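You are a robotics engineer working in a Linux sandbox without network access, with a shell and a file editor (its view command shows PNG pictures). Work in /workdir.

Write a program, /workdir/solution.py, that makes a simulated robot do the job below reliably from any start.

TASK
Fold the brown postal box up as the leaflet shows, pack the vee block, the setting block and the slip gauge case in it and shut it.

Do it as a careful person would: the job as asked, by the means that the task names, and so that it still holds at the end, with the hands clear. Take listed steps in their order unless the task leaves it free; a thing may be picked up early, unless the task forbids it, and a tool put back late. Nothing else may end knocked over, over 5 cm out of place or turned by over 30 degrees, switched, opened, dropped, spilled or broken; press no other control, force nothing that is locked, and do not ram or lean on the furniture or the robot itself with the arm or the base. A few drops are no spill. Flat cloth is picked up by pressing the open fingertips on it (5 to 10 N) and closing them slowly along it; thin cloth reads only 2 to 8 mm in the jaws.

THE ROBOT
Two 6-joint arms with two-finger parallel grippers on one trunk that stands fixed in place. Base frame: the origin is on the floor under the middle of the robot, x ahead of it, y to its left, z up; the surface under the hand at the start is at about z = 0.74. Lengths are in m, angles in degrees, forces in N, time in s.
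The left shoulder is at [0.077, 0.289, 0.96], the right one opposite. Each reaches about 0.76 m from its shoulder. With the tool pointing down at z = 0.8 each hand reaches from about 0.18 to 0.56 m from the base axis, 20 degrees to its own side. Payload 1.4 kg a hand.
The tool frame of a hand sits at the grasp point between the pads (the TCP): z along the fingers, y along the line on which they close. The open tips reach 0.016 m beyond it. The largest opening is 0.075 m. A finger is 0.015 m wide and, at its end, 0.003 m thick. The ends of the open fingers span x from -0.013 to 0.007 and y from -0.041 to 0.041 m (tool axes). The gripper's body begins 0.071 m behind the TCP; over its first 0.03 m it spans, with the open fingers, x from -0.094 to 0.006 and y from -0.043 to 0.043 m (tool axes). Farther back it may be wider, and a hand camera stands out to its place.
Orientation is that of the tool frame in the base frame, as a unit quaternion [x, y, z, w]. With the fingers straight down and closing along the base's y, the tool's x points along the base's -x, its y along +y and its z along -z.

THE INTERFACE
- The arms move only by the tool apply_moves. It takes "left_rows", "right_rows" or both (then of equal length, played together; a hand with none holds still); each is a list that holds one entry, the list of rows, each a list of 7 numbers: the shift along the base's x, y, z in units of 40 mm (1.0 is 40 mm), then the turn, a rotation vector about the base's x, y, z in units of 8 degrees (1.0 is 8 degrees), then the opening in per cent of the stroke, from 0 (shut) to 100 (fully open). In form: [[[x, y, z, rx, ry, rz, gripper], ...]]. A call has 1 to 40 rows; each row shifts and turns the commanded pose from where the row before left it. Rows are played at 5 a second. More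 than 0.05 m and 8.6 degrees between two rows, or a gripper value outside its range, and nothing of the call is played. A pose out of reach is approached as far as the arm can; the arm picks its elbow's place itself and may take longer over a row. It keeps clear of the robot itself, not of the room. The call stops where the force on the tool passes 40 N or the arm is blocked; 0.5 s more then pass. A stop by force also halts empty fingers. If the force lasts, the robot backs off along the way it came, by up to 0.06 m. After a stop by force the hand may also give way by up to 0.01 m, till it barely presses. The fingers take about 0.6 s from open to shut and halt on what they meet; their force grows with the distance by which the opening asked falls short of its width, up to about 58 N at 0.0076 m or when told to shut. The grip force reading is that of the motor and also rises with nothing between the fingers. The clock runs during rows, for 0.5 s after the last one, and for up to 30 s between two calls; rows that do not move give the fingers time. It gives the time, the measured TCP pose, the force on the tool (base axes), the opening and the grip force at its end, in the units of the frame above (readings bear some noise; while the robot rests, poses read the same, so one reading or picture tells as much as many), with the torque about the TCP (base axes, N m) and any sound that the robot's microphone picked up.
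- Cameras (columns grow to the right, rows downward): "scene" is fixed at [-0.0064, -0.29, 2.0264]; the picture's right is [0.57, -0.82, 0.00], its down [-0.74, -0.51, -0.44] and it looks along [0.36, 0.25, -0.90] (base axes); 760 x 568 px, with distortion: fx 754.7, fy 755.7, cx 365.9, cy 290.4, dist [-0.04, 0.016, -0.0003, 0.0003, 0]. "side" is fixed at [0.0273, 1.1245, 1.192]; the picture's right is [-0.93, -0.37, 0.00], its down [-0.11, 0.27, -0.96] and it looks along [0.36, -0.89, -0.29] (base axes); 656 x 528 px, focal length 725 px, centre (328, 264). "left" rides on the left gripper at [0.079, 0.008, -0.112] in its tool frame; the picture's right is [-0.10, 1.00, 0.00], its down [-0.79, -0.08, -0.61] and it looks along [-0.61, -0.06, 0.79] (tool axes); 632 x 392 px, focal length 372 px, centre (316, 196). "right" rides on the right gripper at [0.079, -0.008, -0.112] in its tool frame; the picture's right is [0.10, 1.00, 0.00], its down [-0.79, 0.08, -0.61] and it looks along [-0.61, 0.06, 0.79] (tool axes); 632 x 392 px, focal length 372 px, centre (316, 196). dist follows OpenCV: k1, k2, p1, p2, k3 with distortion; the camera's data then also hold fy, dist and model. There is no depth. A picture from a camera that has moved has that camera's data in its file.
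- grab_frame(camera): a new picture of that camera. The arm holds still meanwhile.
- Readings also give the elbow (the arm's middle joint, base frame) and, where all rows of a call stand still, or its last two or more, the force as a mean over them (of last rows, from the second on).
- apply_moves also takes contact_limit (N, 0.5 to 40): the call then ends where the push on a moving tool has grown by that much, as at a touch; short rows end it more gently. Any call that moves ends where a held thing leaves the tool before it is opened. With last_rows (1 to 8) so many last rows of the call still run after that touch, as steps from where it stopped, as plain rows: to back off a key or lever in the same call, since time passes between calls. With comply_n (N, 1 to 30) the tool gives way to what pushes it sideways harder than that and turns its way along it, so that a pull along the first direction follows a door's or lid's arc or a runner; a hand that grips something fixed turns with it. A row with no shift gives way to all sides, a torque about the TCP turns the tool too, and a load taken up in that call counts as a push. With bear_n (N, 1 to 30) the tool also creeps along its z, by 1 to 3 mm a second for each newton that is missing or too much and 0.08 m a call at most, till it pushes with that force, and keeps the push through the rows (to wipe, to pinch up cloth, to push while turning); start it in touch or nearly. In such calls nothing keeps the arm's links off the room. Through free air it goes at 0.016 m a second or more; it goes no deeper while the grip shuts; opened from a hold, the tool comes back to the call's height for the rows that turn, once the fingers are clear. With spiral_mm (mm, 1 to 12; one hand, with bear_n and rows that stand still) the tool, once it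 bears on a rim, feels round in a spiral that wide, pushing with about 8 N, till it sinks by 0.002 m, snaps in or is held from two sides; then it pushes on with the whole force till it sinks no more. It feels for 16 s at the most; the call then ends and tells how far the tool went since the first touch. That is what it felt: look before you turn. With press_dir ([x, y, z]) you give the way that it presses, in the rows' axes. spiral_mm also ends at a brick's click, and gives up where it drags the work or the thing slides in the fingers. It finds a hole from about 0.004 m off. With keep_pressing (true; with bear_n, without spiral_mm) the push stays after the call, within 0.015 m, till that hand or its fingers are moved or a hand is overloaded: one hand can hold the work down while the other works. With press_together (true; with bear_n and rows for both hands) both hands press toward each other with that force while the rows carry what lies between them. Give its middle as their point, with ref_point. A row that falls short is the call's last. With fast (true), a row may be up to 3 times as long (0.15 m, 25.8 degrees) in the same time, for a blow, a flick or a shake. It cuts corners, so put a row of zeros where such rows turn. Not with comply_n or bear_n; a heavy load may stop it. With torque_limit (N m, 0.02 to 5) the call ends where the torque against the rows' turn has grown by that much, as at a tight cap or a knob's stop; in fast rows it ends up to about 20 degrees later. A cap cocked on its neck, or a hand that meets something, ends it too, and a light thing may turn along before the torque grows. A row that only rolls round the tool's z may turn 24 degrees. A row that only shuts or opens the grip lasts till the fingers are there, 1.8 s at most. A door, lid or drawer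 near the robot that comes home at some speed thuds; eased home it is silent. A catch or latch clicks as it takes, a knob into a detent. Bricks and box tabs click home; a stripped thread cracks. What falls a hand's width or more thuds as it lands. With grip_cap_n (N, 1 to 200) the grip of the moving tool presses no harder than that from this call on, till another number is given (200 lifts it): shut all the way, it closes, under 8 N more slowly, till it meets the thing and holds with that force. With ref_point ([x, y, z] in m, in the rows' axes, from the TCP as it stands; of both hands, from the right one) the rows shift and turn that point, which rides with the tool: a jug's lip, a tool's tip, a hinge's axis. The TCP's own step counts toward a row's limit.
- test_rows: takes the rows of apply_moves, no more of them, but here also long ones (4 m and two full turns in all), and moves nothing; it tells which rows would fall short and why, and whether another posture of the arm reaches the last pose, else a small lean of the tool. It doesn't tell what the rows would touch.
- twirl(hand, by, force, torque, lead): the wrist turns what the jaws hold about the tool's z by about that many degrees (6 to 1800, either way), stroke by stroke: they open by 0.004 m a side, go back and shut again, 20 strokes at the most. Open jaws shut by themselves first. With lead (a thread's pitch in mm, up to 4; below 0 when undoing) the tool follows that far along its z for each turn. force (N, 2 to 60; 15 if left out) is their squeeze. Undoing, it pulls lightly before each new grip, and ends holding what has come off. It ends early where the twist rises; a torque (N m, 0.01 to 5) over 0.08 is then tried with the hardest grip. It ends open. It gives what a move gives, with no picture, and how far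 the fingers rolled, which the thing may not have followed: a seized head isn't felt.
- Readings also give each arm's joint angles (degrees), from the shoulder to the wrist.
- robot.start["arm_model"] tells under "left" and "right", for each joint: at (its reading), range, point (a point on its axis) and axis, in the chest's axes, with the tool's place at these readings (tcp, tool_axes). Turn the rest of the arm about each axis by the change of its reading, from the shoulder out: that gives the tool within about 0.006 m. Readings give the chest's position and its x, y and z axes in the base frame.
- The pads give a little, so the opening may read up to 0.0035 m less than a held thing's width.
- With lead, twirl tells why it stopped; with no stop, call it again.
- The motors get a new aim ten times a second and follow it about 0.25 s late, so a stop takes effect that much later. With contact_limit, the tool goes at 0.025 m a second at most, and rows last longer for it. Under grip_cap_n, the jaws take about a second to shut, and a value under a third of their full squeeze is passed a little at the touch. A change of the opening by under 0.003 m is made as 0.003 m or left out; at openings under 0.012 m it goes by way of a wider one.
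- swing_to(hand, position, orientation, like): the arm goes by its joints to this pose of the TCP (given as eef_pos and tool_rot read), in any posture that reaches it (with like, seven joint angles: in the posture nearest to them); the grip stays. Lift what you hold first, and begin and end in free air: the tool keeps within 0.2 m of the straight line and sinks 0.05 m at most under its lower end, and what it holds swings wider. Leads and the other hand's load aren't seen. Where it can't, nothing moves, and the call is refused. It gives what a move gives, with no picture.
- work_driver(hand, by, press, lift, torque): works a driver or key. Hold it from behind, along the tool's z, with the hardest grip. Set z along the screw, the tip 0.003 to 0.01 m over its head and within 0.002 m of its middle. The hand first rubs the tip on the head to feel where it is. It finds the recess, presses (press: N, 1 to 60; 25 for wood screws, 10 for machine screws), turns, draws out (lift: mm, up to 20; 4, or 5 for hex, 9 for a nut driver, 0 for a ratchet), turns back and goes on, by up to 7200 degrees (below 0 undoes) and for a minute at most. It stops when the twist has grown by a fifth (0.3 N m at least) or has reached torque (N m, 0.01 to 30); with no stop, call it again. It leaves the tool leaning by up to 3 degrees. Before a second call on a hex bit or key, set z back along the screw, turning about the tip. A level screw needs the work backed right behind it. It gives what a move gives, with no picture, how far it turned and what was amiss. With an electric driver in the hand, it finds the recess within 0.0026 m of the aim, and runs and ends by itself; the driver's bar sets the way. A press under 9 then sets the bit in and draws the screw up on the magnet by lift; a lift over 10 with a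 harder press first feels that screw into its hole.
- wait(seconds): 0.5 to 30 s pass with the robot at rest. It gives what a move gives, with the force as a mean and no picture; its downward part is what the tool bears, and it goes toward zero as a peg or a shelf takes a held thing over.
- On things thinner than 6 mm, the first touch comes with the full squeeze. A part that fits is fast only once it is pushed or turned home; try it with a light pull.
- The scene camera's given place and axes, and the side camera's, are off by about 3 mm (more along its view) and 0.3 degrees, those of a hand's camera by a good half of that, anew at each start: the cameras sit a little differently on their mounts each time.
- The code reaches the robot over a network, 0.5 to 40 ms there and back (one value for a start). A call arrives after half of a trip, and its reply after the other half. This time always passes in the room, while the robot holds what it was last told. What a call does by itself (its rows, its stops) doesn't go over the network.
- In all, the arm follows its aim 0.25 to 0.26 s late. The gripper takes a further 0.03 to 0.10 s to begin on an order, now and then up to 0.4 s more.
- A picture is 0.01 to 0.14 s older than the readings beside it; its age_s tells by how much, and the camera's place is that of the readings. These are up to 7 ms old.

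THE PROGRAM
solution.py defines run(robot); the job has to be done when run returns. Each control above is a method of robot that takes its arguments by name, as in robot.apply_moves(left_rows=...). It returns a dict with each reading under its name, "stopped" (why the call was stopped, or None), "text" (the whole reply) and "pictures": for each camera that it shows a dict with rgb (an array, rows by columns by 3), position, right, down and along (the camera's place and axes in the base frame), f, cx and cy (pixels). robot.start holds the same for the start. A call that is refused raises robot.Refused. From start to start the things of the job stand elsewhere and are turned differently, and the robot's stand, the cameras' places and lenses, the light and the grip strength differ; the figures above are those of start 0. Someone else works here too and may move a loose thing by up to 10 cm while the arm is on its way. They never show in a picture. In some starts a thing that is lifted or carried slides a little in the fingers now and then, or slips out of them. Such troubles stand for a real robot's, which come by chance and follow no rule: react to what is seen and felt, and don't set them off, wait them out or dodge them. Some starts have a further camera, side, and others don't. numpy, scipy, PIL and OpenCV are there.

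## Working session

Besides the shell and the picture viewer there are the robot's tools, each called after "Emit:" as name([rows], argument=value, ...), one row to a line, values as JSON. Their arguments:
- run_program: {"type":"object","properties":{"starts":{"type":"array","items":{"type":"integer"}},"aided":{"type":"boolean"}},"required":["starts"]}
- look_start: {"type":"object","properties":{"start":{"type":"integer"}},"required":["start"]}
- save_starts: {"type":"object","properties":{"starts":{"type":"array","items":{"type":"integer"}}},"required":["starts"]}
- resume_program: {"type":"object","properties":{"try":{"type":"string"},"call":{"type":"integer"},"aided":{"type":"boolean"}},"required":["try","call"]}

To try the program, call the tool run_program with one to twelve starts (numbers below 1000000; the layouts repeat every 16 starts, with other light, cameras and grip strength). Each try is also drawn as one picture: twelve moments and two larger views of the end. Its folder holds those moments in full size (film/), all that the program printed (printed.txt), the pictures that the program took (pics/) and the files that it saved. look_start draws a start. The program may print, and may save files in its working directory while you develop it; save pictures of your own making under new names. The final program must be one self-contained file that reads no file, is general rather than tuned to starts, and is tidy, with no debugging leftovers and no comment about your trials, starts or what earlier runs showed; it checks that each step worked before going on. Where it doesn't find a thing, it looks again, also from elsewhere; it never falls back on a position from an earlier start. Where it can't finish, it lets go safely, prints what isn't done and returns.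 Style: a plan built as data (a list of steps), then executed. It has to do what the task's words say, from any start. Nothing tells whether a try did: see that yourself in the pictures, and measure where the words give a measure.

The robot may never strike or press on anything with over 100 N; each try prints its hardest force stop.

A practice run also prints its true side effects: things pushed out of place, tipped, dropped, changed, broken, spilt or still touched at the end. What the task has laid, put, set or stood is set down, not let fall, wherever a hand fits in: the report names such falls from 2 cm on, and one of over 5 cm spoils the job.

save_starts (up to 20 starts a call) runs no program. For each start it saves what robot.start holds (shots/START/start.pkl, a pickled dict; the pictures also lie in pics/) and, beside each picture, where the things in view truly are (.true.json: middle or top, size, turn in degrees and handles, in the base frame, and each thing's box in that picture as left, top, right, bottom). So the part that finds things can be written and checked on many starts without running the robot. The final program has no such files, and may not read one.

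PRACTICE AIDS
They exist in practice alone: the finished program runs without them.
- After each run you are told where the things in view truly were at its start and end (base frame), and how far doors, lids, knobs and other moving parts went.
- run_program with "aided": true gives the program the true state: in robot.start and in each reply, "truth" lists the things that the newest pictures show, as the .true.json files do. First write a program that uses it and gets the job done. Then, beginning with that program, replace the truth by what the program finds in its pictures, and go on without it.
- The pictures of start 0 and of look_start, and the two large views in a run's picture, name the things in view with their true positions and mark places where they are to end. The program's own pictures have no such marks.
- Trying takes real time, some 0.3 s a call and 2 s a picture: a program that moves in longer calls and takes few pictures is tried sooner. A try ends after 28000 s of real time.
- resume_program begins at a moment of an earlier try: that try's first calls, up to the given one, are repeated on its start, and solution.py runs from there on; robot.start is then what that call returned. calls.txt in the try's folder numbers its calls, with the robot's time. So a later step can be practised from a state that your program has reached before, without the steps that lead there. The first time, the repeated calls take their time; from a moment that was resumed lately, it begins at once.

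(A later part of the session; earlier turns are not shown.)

```bash
cd /workdir && cat dev/vision.py dev/shape.py dev/finding.py
```

```text
from model import *


class View:
    """One picture with its lens, its colours measured against the table's green, and where it was taken from."""

    def __init__(self, name, picture, q=None, cast=None):
        self.name, self.q = name, q
        self.rgb = picture['rgb']
        self.R = orthonormal(np.array([picture['right'], picture['down'], picture['along']]).T)
        self.t = np.array(picture['position'], float)
        self.given = (self.R, self.t)
        self.f = np.array([picture['f'], picture.get('fy', picture['f'])])
        self.c = np.array([picture['cx'], picture['cy']])
        self.dist = np.array(picture['dist'], float) if picture.get('dist') is not None else np.zeros(5)
        self.size = np.array(self.rgb.shape[1::-1])
        sharp = cv2.GaussianBlur(self.rgb.astype(np.float32), (0, 0), 0.7) + 4
        soft = cv2.GaussianBlur(self.rgb.astype(np.float32), (0, 0), 1.1) + 4
        self.red = np.log(sharp[..., 0])
        self.light = np.log(sharp.mean(-1))
        warm, yellow = np.log(soft[..., 0] / soft[..., 1]), np.log(soft[..., 1] / soft[..., 2])
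        self.cast = self.table_colour(warm, yellow, soft[..., 1] > 35, cast)
        self.warm, self.yellow = warm - self.cast[0], yellow - self.cast[1]
        self.card = ramp(self.warm, 0.22, 0.3) * ramp(self.warm, 0.58, 0.52) * ramp(self.yellow, -0.02, 0.04)
        self.table = ramp(self.warm, 0.13, 0.07) * ramp(self.yellow, -0.14, -0.09)
        self.colours = {'steel': ramp(self.warm, 0.08, 0.12) * ramp(self.warm, 0.31, 0.27),
                        'wood': ramp(self.warm, 0.41, 0.46)}
        self.clear = np.ones(self.warm.shape, np.float32)

    @staticmethod
    def table_colour(warm, yellow, lit, earlier):
        green = lit & (yellow - 1.6 * warm > 0.3) & (warm < 0.02)
        if earlier is not None and green.sum() < 3000:
            return earlier
        if green.sum() < 200:
            return np.array([-0.15, 0.2])
        return np.array([np.median(warm[green]), np.median(yellow[green])])

    def project(self, points):
        d = (np.asarray(points) - self.t) @ self.R
        depth = np.maximum(d[..., 2], 1e-3)
        x, y = d[..., 0] / depth, d[..., 1] / depth
        k1, k2, p1, p2, k3 = self.dist
        r2 = np.minimum(x * x + y * y, 1.5)
        k = 1 + r2 * (k1 + r2 * (k2 + r2 * k3))
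        return np.stack([x * k + 2 * p1 * x * y + p2 * (r2 + 2 * x * x),
                         y * k + p1 * (r2 + 2 * y * y) + 2 * p2 * x * y], -1) * self.f + self.c

    def rays(self, pixels):
        lens = np.array([[self.f[0], 0, self.c[0]], [0, self.f[1], self.c[1]], [0, 0, 1]])
        xy = cv2.undistortPoints(np.array(pixels, float).reshape(-1, 1, 2), lens, self.dist)[:, 0]
        return np.c_[xy, np.ones(len(xy))] @ self.R.T

    def on_table(self, pixels, height=0.0):
        rays = self.rays(pixels)
        return (self.t + rays * (TABLE_Z + height - self.t[2]) / np.minimum(rays[:, 2:], -0.01))[:, :2]

    def outline(self, corners):
        """The outline of a convex solid, in sixteenths of a pixel."""
        return cv2.convexHull(np.int32(np.clip(self.project(corners), -2000, 2000) * 16))

    def hide(self, corners):
        """Take what lies behind a convex solid as unseen."""
        ahead = corners[(corners - self.t) @ self.R[:, 2] > 0.04]
        if len(ahead):
            cv2.fillConvexPoly(self.clear, self.outline(ahead), 0, shift=4)

    def total(self, layer, solids):
        """The sum of a layer over the pixels that these convex solids cover."""
        cover = np.zeros(layer.shape, np.uint8)
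        for corners in solids:
            cv2.fillConvexPoly(cover, self.outline(corners), 1, shift=4)
        x, y, w, h = cv2.boundingRect(cover)
        return float((layer[y:y + h, x:x + w] * cover[y:y + h, x:x + w]).sum())

    def holds(self, pixels, margin=2):
        return ((pixels >= margin) & (pixels <= self.size - 1 - margin)).all(-1)

    @staticmethod
    def sample(image, pixels):
        return map_coordinates(image, [pixels[..., 1], pixels[..., 0]], order=1, mode='nearest')


# The outline of a finger as its camera sees it, in mm: tool x, distance out from its pad, tool z.
FINGER = np.array([[5.5, 22.6, -48.5], [5.5, 19.7, -41.5], [5.5, 16, -32.5], [5.5, 11.7, -22.5], [5.5, 6.9, -9.5],
                   [5.5, 5.1, 1.5], [5.5, 2.7, 14.5], [5.5, 0, 14.5], [-5.3, 0, 14.5], [-10.7, 0, 8.5],
                   [-17.8, 0, 0.5], [-25.5, 0, -11.5], [-33.6, 0, -23.5]]) / 1000

SLACK = rad([0.1, 0.1, 0.12, 0.25, 0.25, 0.4])


class World:
    """What is known of the arms' errors, the cameras' errors and the box, with its uncertainty."""

    def __init__(self, chains):
        self.chains = chains
        spreads = {'box': [1.0, 1.0, 3.0], 'creases': rad([0.3] * len(CREASES)), 'play': np.ones(6)}
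        for name in ('scene', 'side'):
            spreads[name] = [0.004, 0.004, 0.008, *rad([0.35] * 3)]
        for hand in HANDS:
            spreads[hand] = [0.0012, 0.0012, 0.002, *rad([0.15] * 3)]
            spreads[hand + ' joints'] = rad([1.0, 0.8, 1.2, 2.5, 2.0, 2.5])
            spreads[hand + ' slack'] = SLACK
            spreads[hand + ' foot'] = [0.011, 0.011, 0.003, 0.01, 0.01, 0.001]
        ends = np.cumsum([len(s) for s in spreads.values()])
        self.at = {name: slice(end - len(s), end) for (name, s), end in zip(spreads.items(), ends)}
        self.x = np.zeros(ends[-1])
        self.P = np.diag(np.concatenate(list(spreads.values())) ** 2)

    def reset(self, index, value, spread):
        self.x[index] = value
        self.P[index, :] = 0
        self.P[:, index] = 0
        self.P[index, index] = np.diag(np.square(spread)) if isinstance(index, slice) else spread ** 2

    def loosen(self, shift, turn):
        i = self.at['box']
        self.P[i, i] += np.diag([shift, shift, rad(turn)]) ** 2

    def expect(self, **creases):
        for name, (angle, spread) in creases.items():
            self.reset(self.at['creases'].start + CREASES.index(name), rad(angle), rad(spread))

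    def angles(self):
        return dict(zip(CREASES, deg(self.x[self.at['creases']])))

    def box(self, x=None):
        u, v, yaw = (self.x if x is None else x)[self.at['box']]
        return Rz(deg(yaw)), np.array([u, v, TABLE_Z])

    def joint_error(self, hand):
        return self.x[self.at[hand + ' joints']] + self.x[self.at[hand + ' slack']]

    def foot(self, hand):
        """The turn and shift by which a whole arm stands off its place."""
        error, shoulder = self.x[self.at[hand + ' foot']], self.chains[hand].points[1]
        return spin(error[3:]), shoulder + error[:3] - spin(error[3:]) @ shoulder

    def arm(self, hand, q):
        """Where the tool and the joints truly are at these readings."""
        p, R, points, axes = self.chains[hand].forward(q + self.joint_error(hand))
        turn, shift = self.foot(hand)
        return p @ turn.T + shift, turn @ R, points @ turn.T + shift, axes @ turn.T

    def aim(self, view):
        """Put the view's camera where it truly is; return how its shift and turn against the box follow the state."""
        R, t = view.given
        J = np.zeros((6, len(self.x)))
        mount = self.x[self.at[view.name]] + self.x[self.at['play']]
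        if view.name in HANDS:
            p0, R0 = self.chains[view.name].forward(view.q)[:2]
            p1, R1, points, axes = self.arm(view.name, view.q)
            R, t = R1 @ R0.T @ R, p1 + R1 @ R0.T @ (t - p0)
            J[:, self.at[view.name + ' joints']] = np.vstack([np.cross(axes, t - points).T, axes.T])
            J[:, self.at[view.name + ' slack']] = J[:, self.at[view.name + ' joints']]
            J[:, self.at[view.name + ' foot']] = np.block([[np.eye(3), -cross_matrix(t - points[1])], [0 * R, np.eye(3)]])
        J[:, self.at[view.name]] = J[:, self.at['play']] = np.kron(np.eye(2), R)
        view.R, view.t = R @ spin(mount[3:]), t + R @ mount[:3]
        i = self.at['box'].start
        J[0, i] = J[1, i + 1] = J[5, i + 2] = -1
        J[:3, i + 2] = -np.cross(UP, view.t - self.box()[1])
        return J

    def fit_mount(self, view):
        """Learn from the outline of the open fingers how a hand's camera sits."""
        p, R = self.chains[view.name].forward(view.q)[:2]
        parts = (np.arange(3)[:, None, None] + 0.5) / 3
        outlines = [((FINGER + [0, STROKE / 2, 0]) * [1, s, 1]) @ R.T + p for s in (-1, 1)]
        points = np.concatenate([(o[:-1] + np.diff(o, axis=0) * parts).reshape(-1, 3) for o in outlines])
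        ways = np.concatenate([np.tile(unit(np.diff(o, axis=0)), (3, 1)) for o in outlines])

        def seen(mount, points):
            view.R, view.t = view.given[0] @ spin(mount[3:]), view.given[1] + view.given[0] @ mount[:3]
            return view.project(points)

        at = self.at[view.name]
        mount, prior = np.zeros(6), np.linalg.inv(self.P[at, at])
        layers = np.exp(view.light) / np.exp(view.light).mean(), 2 * view.warm
        for reach in (14, 10, 7, 5, 4, 3, 3):
            pixels = seen(mount, points)
            normal = unit(seen(mount, points + 0.001 * ways) - pixels)[:, ::-1] * [1, -1]
            H = np.stack([((seen(mount + 1e-5 * e, points) - pixels) * normal).sum(1) / 1e-5 for e in np.eye(6)], 1)
            s = np.arange(-reach - 1, reach + 1.1, 0.5)
            line = np.stack([view.sample(layer, pixels[:, None] + s[:, None] * normal[:, None]) for layer in layers], -1)
            offset, strength = peaks(np.linalg.norm(line[:, 4:] - line[:, :-4], axis=-1)
                                     * (1 - 0.3 * (s[2:-2] / reach) ** 2), s[2:-2])
            step, information = robust_step(H[strength > 0.08], offset[strength > 0.08], 0.3 * reach, prior, -mount)
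            mount = mount + step
        self.x[at], self.P[at, at] = mount, np.linalg.inv(information)

    def edges(self, view):
        """The box's edges that the view should show."""
        Rb, tb = self.box()
        angles = self.angles()
        placed = fold(angles)
        R = np.array([placed[n][0] for n in NAMES])[EDGE_PANEL]
        t = np.array([placed[n][1] for n in NAMES])[EDGE_PANEL]
        p = np.einsum('nij,nj->ni', R, EDGE_POINT) + t
        way = np.einsum('nij,nj->ni', R, EDGE_WAY)
        face = R[:, :, 2]
        out = np.cross(way, face)
        eye = Rb.T @ (view.t - tb)
        across = unit(np.cross(way, p - eye))
        across *= np.sign((across * out).sum(1))[:, None]
        p = p + face * np.sign((face * across).sum(1))[:, None] * CARD / 2
        bent = np.array([1e3] + [abs(angles[n]) for n in CREASES])[EDGE_CREASE] > 30
        reach = np.linalg.norm(p - eye, axis=1)
        pixel = (reach / view.f[0])[:, None]
        front, _ = first_panel(placed, eye, p - eye - across * pixel)
        _, behind = first_panel(placed, eye, p - eye + across * pixel * 3)
        points = p @ Rb.T + tb
        pixels = view.project(points)
        keep = bent & ((1 - front) * reach < 0.006) & view.holds(pixels, 3) & ((points - view.t) @ view.R[:, 2] > 0.03)
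        keep &= np.abs((unit(p - eye) * way).sum(1)) < 0.95
        tangent = unit(view.project(points + 0.001 * way @ Rb.T) - pixels)
        normal = np.c_[tangent[:, 1], -tangent[:, 0]]
        normal *= np.sign(((view.project(points + 0.001 * across @ Rb.T) - pixels) * normal).sum(1))[:, None]
        hinges = []
        for name in CREASES:
            R, t = placed[name]
            hinges.append((on_blank(PANELS[name][1]) @ R.T + t) @ Rb.T + tb)
        hinges = np.array(hinges)
        swing = np.cross(unit(hinges[:, 1] - hinges[:, 0]), points[keep, None] - hinges[:, 0])
        swing *= CARRIES[EDGE_PANEL[keep]][..., None]
        return points[keep], pixels[keep], normal[keep], swing, behind[keep] < 0, np.flatnonzero(keep)

    def slopes(self, view, points, normal, swing=None):
        """How points move along picture normals with the state."""
        J = self.aim(view)
        pixels = view.project(points)
        by_point = np.stack([((view.project(points + 1e-4 * e) - pixels) * normal).sum(1) / 1e-4 for e in np.eye(3)], 1)
        H = -np.c_[by_point, np.cross(points - view.t, by_point)] @ J
        if swing is not None:
            H[:, self.at['creases']] = np.einsum('nki,ni->nk', swing, by_point)
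        return H

    def fit(self, view):
        """Pull the model's edges onto the picture's and learn from it. Returns how many edges agreed, of how many."""
        self.reset(self.at['play'], 0, [0.0006] * 3 + [0.003] * 3)
        x0, prior = self.x.copy(), np.linalg.inv(self.P)
        P, agreed, seen = self.P, 0, 0
        for shrink in (1, 1, 0.8, 0.6, 0.45, 0.3, 0.2, 0.12, 0.06, 0, 0, 0):
            self.aim(view)
            points, pixels, normal, swing, free, index = self.edges(view)
            if free.sum() < 8:
                break
            H = self.slopes(view, points, normal, swing)
            reach = np.clip(2.5 * shrink * np.sqrt(np.einsum('ni,ij,nj->n', H, self.P, H)), 3, 60)
            offset, found = outline_offsets(view, pixels, normal, reach)
            found &= free
            seen = free.sum()
            H, offset, reach = H[found], offset[found], reach[found]
            step = np.zeros(len(x0))
            for _ in range(4):
                miss = offset - H @ step
                weight = 1 / (1 + (miss / (0.4 * reach)) ** 2) ** 2 / (0.35 * reach) ** 2
                information = prior + H.T @ (H * weight[:, None])
                step = np.linalg.solve(information, H.T @ (weight * offset) + prior @ (x0 - self.x))
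            self.x += step
            P, agreed = np.linalg.inv(information), (np.abs(offset - H @ step) < 1.2).sum()
        self.P = (P + P.T) / 2
        self.aim(view)
        return agreed, seen


def outline_offsets(view, pixels, normal, reach):
    """Along each normal, where card gives way to table."""
    far = int(np.ceil(reach.max())) + 4
    s = np.arange(-far, far + 0.1, 0.5)
    line = pixels[:, None] + s[:, None] * normal[:, None]
    card, table, red = (view.sample(image, line) for image in (view.card, view.table, view.red))
    s, middle = s[8:-8], slice(8, -8)
    shifted = lambda a, k: a[:, 8 + k:a.shape[1] - 8 + k]
    score = (np.maximum(shifted(card, -5), shifted(card, -8)) * np.maximum(shifted(table, 4), shifted(table, 8))
             * (shifted(np.exp(red), -2) - shifted(np.exp(red), 2)) / shifted(np.exp(red), -4))
    score = score * (np.abs(s) <= reach[:, None]) * view.holds(line[:, middle]) * (1 - 0.4 * (s / reach[:, None]) ** 2)
    k = np.clip(score.argmax(1), 1, len(s) - 2)
    a, b, c = (score[np.arange(len(k)), k + d] for d in (-1, 0, 1))
    return s[k] + 0.5 * np.clip(0.5 * (a - c) / np.minimum(a - 2 * b + c, -1e-6), -1, 1), b > 0.08


def peaks(score, s):
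    """Where along s each row of scores is highest, and how high."""
    k = np.clip(score.argmax(1), 1, len(s) - 2)
    a, b, c = (score[np.arange(len(k)), k + d] for d in (-1, 0, 1))
    return s[k] + (s[1] - s[0]) * np.clip(0.5 * (a - c) / np.minimum(a - 2 * b + c, -1e-6), -1, 1), b


def robust_step(H, offset, scale, prior, pull):
    """The change of state that explains most of the offsets, and the information that it rests on."""
    step = np.zeros(len(pull))
    for _ in range(5):
        weight = 1 / (1 + ((offset - H @ step) / scale) ** 2) ** 2 / scale ** 2
        information = prior + H.T @ (H * weight[:, None])
        step = np.linalg.solve(information, H.T @ (weight * offset) + prior @ pull)
    return step, information
from vision import *

# Balls that stand for the hand, in mm: tool x, y, z and radius. A finger's y is counted out from its pad.
FINGER_BALLS = np.array([
    [4, 1.4, 14.5, 1.6], [-3.5, 1.4, 14.5, 1.6], [3, 2.5, 3, 3], [-12, 2.5, 3, 3], [2, 4, -11, 4.5], [-20, 4, -11, 4.5],
    [-1, 7, -26, 7.5], [-16, 7, -26, 7.5], [-31, 7, -28, 7.5], [-4, 13, -46, 12], [-26, 13, -46, 12],
    [-48, 11, -44, 11], [-68, 12, -51, 10], [-86, 12, -55, 10], [-6, 16, -62, 13], [-82, 16, -62, 13]]) / 1000
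HAND_BALLS = np.array([
    [-44, 0, -90, 33], [-44, 0, -115, 33], [-44, 0, -140, 35], [-44, 0, -166, 40],
    [-18, 30, -72, 19], [-18, -30, -72, 19], [-70, 30, -72, 19], [-70, -30, -72, 19], [-14, 0, -72, 19],
    [-74, 0, -72, 19], [0, 0, -114, 10], [20, 0, -114, 10], [40, 0, -114, 11], [60, 0, -114, 12],
    [83, 0, -117, 24]]) / 1000
LINK_RADII = np.array([40, 45, 40, 55, 42, 36, 36, 36, 36, 40, 40]) / 1000
RADII = np.r_[FINGER_BALLS[:, 3], FINGER_BALLS[:, 3], HAND_BALLS[:, 3], LINK_RADII]
HAND_COUNT = len(RADII) - len(LINK_RADII)
BALL_DEPTH = np.r_[TIP - FINGER_BALLS[:, 2], TIP - FINGER_BALLS[:, 2], np.ones(len(HAND_BALLS) + len(LINK_RADII))]
COARSE = (RADII > 0.005) | (BALL_DEPTH < 0.002)
CHEST = np.array([[-0.15, -0.42, 0.75], [0.17, 0.42, 0.825]])


def arm_balls(chain, posture, opening):
    """Centres of balls that cover an arm, for rows of postures: fingers, hand, wrist, links."""
    p, R, points, axes = posture
    spread = np.broadcast_to(opening, p.shape[:-1])[..., None, None] * np.array([0, 0.5, 0])
    finger = FINGER_BALLS[:, :3] + spread
    local = np.concatenate([finger, finger * [1, -1, 1], HAND_BALLS[:, :3] + 0 * spread], -2)
    shoulder, elbow, knuckle = points[..., 1, :], points[..., 2, :], points[..., 3, :]
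    wrist = p + R @ chain.wrist
    fore = knuckle - elbow
    crook = np.cross(unit(fore), axes[..., 1, :]) * 0.06
    links = [(wrist + knuckle) / 2, knuckle, wrist + unit(points[..., 4, :] - wrist) * 0.055, elbow]
    links += [elbow + s * fore + (1 - s) * crook for s in (0.2, 0.35, 0.5, 0.65, 0.8)]
    links += [shoulder + s * (elbow - shoulder) for s in (0.4, 0.7)]
    return np.concatenate([p[..., None, :] + local @ np.swapaxes(R, -1, -2), np.stack(links, -2)], -2)


def arm_solids(centres, spare):
    """Convex solids round an arm's balls: each finger, the palm, the camera and its stalk, and the links."""
    round_about = unit([way for way in product((-1, 0, 1), repeat=3) if any(way)])
    balls = centres[:, None] + (RADII + spare)[:, None, None] * round_about
    f, h = len(FINGER_BALLS), HAND_COUNT
    parts = [balls[:f], balls[f:2 * f], balls[2 * f:h - 5], balls[h - 5:h - 1], balls[h - 1], balls[h:h + 3],
             balls[[h + 1, h + 4]], balls[h + 3:h + 5], balls[[h + 3, -2]]]
    return [part.reshape(-1, 3) for part in parts]


def panel_gaps(placed, centres, names=NAMES):
    """How far points (box frame) are from the nearest of these panels."""
    gap = np.full(centres.shape[:-1], np.inf)
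    for name in names:
        R, t = placed[name]
        local = (centres - t) @ R
        gap = np.minimum(gap, np.hypot(np.maximum(-inside(HULLS[NAMES.index(name)], local[..., :2]), 0),
                                       np.maximum(np.abs(local[..., 2] - CARD / 2) - CARD / 2, 0)))
    return gap


def block_gaps(corners, points):
    return np.linalg.norm(np.maximum(np.maximum(corners[0] - points, points - corners[1]), 0), axis=-1)


def block_corners(R, t, bounds):
    return put((R, t), np.array(list(product(*bounds.T))))
from shape import *

CELL = 0.004
GROUND = np.stack(np.meshgrid(np.arange(0, 1.1, CELL), np.arange(-0.7, 0.8, CELL), [TABLE_Z]), -1)[:, :, 0]
PATCH = np.stack(np.meshgrid(*[np.arange(-78, 79) * CELL] * 2), -1)


def from_above(views, layer):
    """What the views show of a layer on the table's plane, as a map; zero where nothing is seen."""
    total, weight = 0, 0.01
    for view in views:
        pixels = view.project(GROUND).astype(np.float32)
        seen = cv2.remap(view.clear, pixels, None, cv2.INTER_LINEAR) * ((GROUND - view.t) @ view.R[:, 2] > 0.05)
        seen *= (np.linalg.norm(GROUND - view.t, axis=-1) < 0.7) if view.name in HANDS else 8
        total = total + seen * cv2.remap(layer(view).astype(np.float32), pixels, None, cv2.INTER_LINEAR)
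        weight = weight + seen
    return total / weight


def matches(ground, pattern):
    """For each turn, how well and at which (x, y, yaw) a pattern over PATCH best fits a map; the best first."""
    found = []
    for yaw in range(-180, 180, 4):
        turn = cv2.getRotationMatrix2D((len(PATCH) // 2,) * 2, -yaw, 1)
        fit = cv2.filter2D(ground, -1, cv2.warpAffine(pattern.astype(np.float32), turn, pattern.shape),
                           borderType=cv2.BORDER_CONSTANT)
        found.append((fit.max() / np.abs(pattern).sum(), *GROUND.reshape(-1, 3)[fit.argmax(), :2], rad(yaw)))
    return np.array(sorted(found, reverse=True))


def find_table(views):
    """The outline of the table's top."""
    green = cv2.morphologyEx(np.uint8(from_above(views, lambda view: view.table) > 0.5), cv2.MORPH_OPEN, np.ones((7, 7)))
    if green.sum() < 5000:
        raise Trouble('the table is not in sight')
    hull = cv2.convexHull(GROUND[green > 0][:, :2].astype(np.float32))
    return cv2.approxPolyDP(hull, CELL, True)[:, 0].astype(float)


def find_blank(views, table):
    depth = np.max([inside(hull, PATCH) for hull in HULLS], axis=0)
    pattern = np.select([depth > 0.02, depth > -0.001, depth > -0.02], [0.5, 1, -1])
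    ground = from_above(views, lambda view: view.card - view.table) * (inside(table, GROUND[..., :2]) > 0)
    fit, *pose = matches(ground, pattern)[0]
    return pose if fit > 0.4 else None


def leaflet_block(x, y, yaw):
    return Rz(deg(yaw)) @ Rx(LEAFLET_LEAN), np.array([x, y, TABLE_Z]), LEAFLET


def find_leaflet(views, table):
    """The leaflet is told by its lower edge: white behind it, the table before and beside it."""
    def paper(view):
        lighter = view.light - np.average(view.light, weights=view.table + 1e-9)
        return ramp(lighter, -0.3, 0.4) * ramp(view.warm, 0.09, 0.13) * ramp(view.warm, 0.3, 0.25) - view.table

    along, behind = np.abs(PATCH[..., 0]) - LEAFLET[1, 0], PATCH[..., 1]
    pattern = np.select([np.abs(behind) > 0.022, (along < 0) & (behind > 0), along < 0.03], [0, 1, -1])
    likely = matches(from_above(views, paper) * (inside(table, GROUND[..., :2]) > 0), pattern)[:30]
    layers = [paper(view) * view.clear for view in views]

    def cover(pose):
        return sum(view.total(layer, [block_corners(*leaflet_block(*pose))]) for view, layer in zip(views, layers))
    return leaflet_block(*max(likely, key=lambda row: row[0] * cover(row[1:]))[1:]) if likely[0, 0] > 0.3 else None


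def item_marks(view, item, distance):
    """The pixels of an item's colour, with labels and holes filled in and thin fringes left out."""
    def disc(width):
        return cv2.getStructuringElement(cv2.MORPH_ELLIPSE, (max(5, int(width * view.f[0] / distance) | 1),) * 2)
    marks = view.colours[item.colour].astype(np.float32)
    if item.colour == 'wood':
        marks = cv2.dilate(cv2.morphologyEx(marks, cv2.MORPH_CLOSE, disc(0.024)), disc(0)) * (1 - view.table)
    return cv2.morphologyEx(marks, cv2.MORPH_OPEN, disc(0.012))


def fit_item(view, item, marks, place, height):
    """The (x, y, yaw) near a place at which an item best covers the marks, and the share of it that they fill."""
    evidence, corners = (2 * marks - 1) * view.clear, item.corners()

    def cover(pose, layer=evidence, grow=1.0):
        return view.total(layer, [put(frame_at(*pose, height), corners * [grow, grow, 1])])
    _, pose = max((climb(lambda pose: cover(pose) + cover(pose, grow=0.9), [*place, yaw], [0.006, 0.006, 0.2])
                   for yaw in rad([0, 60, 120])), key=lambda top: top[0])
    area = cv2.contourArea(view.outline(put(frame_at(*pose, height), corners))) / 256 + 1
    return pose, cover(pose, marks * view.clear) / area, area


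def find_items(view, names, allowed, height=0.0):
    """The items that a view shows at allowed places: name -> (how well it fits, (x, y, yaw, height))."""
    found, distance = [], 1.15 * (view.t[2] - TABLE_Z)
    for name in names:
        item = ITEMS[name]
        marks = item_marks(view, item, distance)
        count, labels, stats, middles = cv2.connectedComponentsWithStats(np.uint8(marks * view.clear > 0.5))
        for i in range(1, count):
            place, size = view.on_table(middles[i], height + 0.011)[0], stats[i, cv2.CC_STAT_AREA]
            usual = cv2.contourArea(view.outline(put(frame_at(*place, 0), item.corners()))) / 256
            if not (0.4 * usual < size < 2.6 * usual and allowed(place)):
                continue
            pose, share, area = fit_item(view, item, marks, place, height)
            blob = labels == i
            ring = (cv2.dilate(np.uint8(blob), np.ones((13, 13))) > 0) & ~blob
            lighter = np.median(view.light[blob]) - np.median(view.light[ring])
            fit = min(share, 1) - 0.5 * max(size / area - share, 0) + 0.3 * min(item.shade * (lighter - 0.1), 0)
            found.append((fit, name, np.r_[pose, height]))
    kept = {}
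    for fit, name, pose in sorted(found, key=lambda entry: -entry[0]):
        if fit > 0.6 and name not in kept and all(math.dist(pose[:2], taken[:2]) > 0.03 for _, taken in kept.values()):
            kept[name] = fit, pose
    return kept
```

```bash
cd /workdir && cat runs/078_start15/log.txt | cut -c1-220; cat runs/070_start15/log.txt | cut -c1-160 | head -90
```

```text
15 roll the inner wall over  t=495.9 call=242 real=0
  Fold.do.ways right room 16 merit 106 (box 28) #5 (406,106,22)
   (-20,30,7) l d(-1,0,-2) F(1,-1,-0) g0 box(0,0,0) s-=87 fr=45
   (-20,30,3) l d(-3,6,-3) F(-1,0,-20) g0 box(0,0,0) 
   (-8,-169,71) r d(-1,-3,-2) F(0,0,0) g50 box(0,0,0) 
   (0,-158,34) r d(-1,-5,-0) F(0,0,-1) g50 box(0,0,0) 
   (0,-115,63) r d(-2,4,-1) F(0,0,0) g50 box(0,0,0) fe-=88 fr=77 tp=3 in=2
   (0,-83,63) r d(-3,3,-1) F(0,3,-1) g50 box(0,0,0) s-=85 fe-=111 fe+=100 fr=92 tp=15 in=11
   (0,-73,56) r d(-3,3,-1) F(0,4,-3) g50 box(0,0,0) fe-=114 tp=35
   (0,-67,47) r d(-3,0,-3) F(0,1,-5) g50 box(0,0,0) fe-=105 tp=56
   (0,-65,39) r d(-3,-6,-11) F(-1,-3,-6) g50 box(0,0,0) s-=90 s+=91 fe-=89 fe+=93 fr=86 tp=96 in=14
   (0,-63,30) r d(-3,-12,-10) F(-1,-4,-7) g40 box(0,0,0) fe+=90 fr=87 tp=93 in=50
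   (0,-64,21) r d(-5,-7,-9) F(0,-4,-5) g32 box(0,0,0) tp=98 in=58
  TEXT stopped in row 2 (left hand): the force on the tool passed its limit at 40 N (the readings are from after the stop); the commanded pose is now the measured one
roll the inner wall over: stopped in row 2 (left hand): the force on the tool passed its limit at 40 N (the readings are from after the stop); the commanded pose is now the measured one
   (-4,-65,12) r d(0,1,-0) F(0,0,-0) g36 box(1,-2,0) tp=96 in=47
   (-10,-67,67) r d(-2,-4,-4) F(0,0,1) g36 box(0,-3,0) fe-=87 fe+=87 fr=51 tp=54 in=28
   (-19,30,3) l d(36,-61,48) F(0,5,-9) g15 box(0,-3,0) 
   (-19,41,56) l d(36,-62,51) F(0,5,-9) g15 box(0,-3,0) 
  TEXT left hand out of reach, approached as far as the arm can: row 7 (row 7: joint 4 at its end (1 is at the shoulder); short by 0.027 m and 9.0 degrees)
  realign left (-2,4,6)
    => i83 box(0,-3,0) s-=90 s+=91 fe-=87 fr=51 tp=54 in=29 peak 25
LEFT ['roll the inner wall over'] t=535 real=44
0 find the blank and the items  t=0.0 call=0 real=0
1 lift the back ear-  t=28.9 call=20 real=27
  move_box.ways left room 16 merit 116 (joints) #282 (429,10,-45)
    => i14 box(0,-6,-4) peak 10
  Fold.do.ways left room 16 merit 102 (joints 27) #8 (396,86,-49)
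    => i18 box(-1,-1,0) be-=60 peak 25
2 haul the side- up  t=78.5 call=46 real=93
  Fold.do.ways left room 19 merit 109 (joints 19) #36 (395,86,-49)
  realign right (-6,1,-5)
  realign right (4,-1,7)
    => i22 box(2,-1,1) s-=52 be-=-7 peak 26
3 fold the side- over  t=114.2 call=61 real=138
  Fold.do.ways left room 15 merit 114 (joints) #5 (395,84,-48)
    => i26 box(0,0,0) s-=71 peak 15
4 crease the side-  t=134.8 call=72 real=162
  Fold.do.ways right room 24 merit 112 (joints) #12 (395,84,-48)
    sight v29 corr (3,-2,-2)
    => i30 box(5,1,0) s-=91 fe-=-40 be-=-23 peak 29
5 lift the front ear+  t=162.4 call=83 real=194
  Fold.do.ways right room 18 merit 106 (edge 18) #10 (399,81,-48)
    sight v33 corr (0,-3,0)
    => i34 box(0,0,0) fe+=65 peak 26
6 haul the side+ up  t=195.1 call=98 real=233
  Fold.do.ways right room 16 merit 110 (table 16) #35 (399,81,-48)
    => i38 box(0,0,0) s+=52 fe+=-6 peak 28
7 fold the side+ over  t=229.3 call=111 real=286
  Fold.do.ways left room 24 merit 116 (joints) #15 (399,81,-48)
    => i42 box(-9,0,-1) s+=70 peak 20
8 crease the side+  t=251.7 call=122 real=312
  Fold.do.ways left room 20 merit 116 (chest) #15 (393,88,-49)
    => i46 box(-11,1,0) s+=90 fe+=-18 be+=-40 peak 30
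9 turn the back ear- in  t=277.6 call=133 real=344
  Fold.do.ways left room 14 merit 111 (box 30) #7 (386,97,-49)
  realign right (-5,-2,-6)
  realign right (9,1,5)
    => i50 box(0,0,0) s-=87 be-=85 peak 17
10 turn the back ear+ in  t=305.2 call=146 real=377
  Fold.do.ways left room 18 merit 102 (joints 27) #1 (386,97,-49)
  realign right (-7,1,-5)
    sight v53 corr (1,-5,-1)
  realign right (4,0,6)
    => i54 box(-1,1,0) be+=4 peak 17
10 turn the back ear+ in  t=336.9 call=159 real=414
  Fold.do.ways left room 17 merit 106 (joints 23) #2 (386,98,-49)
  realign right (-4,-1,-5)
    sight v57 corr (3,-3,-1)
    => i58 box(-1,1,1) s+=84 be+=83 peak 16
11 turn the front ear- in  t=365.9 call=171 real=450
  move_box.ways left room 17 merit 116 (joints) #14 (386,99,-48)
    => i63 box(3,1,-1) peak 5
  Fold.do.ways right room 11 merit 104 (joints 11) #9 (402,112,23)
    => i67 box(0,1,0) fe-=81 peak 17
12 turn the front ear+ in  t=409.6 call=191 real=506
  Fold.do.ways left room 19 merit 105 (box 25) #5 (402,113,23)
  realign right (2,5,2)
  realign left (-5,-1,-5)
  realign left (4,3,6)
    => i71 box(0,0,0) s+=81 fe+=87 peak 17
13 raise the front  t=439.6 call=205 real=543
  Fold.do.ways right room 16 merit 102 (joints 25) #34 (402,113,23)
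    => i75 box(1,-1,0) peak 27
13 raise the front  t=475.5 call=220 real=585
  Fold.do.ways right room 16 merit 102 (joints 25) #34 (403,112,23)
    => i79 box(0,-1,0) peak 27
13 raise the front  t=511.1 call=235 real=628
  Fold.do.ways right room 16 merit 102 (joints 25) #34 (403,111,23)
    => i83 box(1,0,0) peak 28
13 raise the front  t=546.8 call=250 real=671
  Fold.do.ways right room 16 merit 102 (joints 25) #34 (404,111,23)
    => i87 box(1,-1,0) peak 27
LEFT ['raise the front'] t=581 real=712
```

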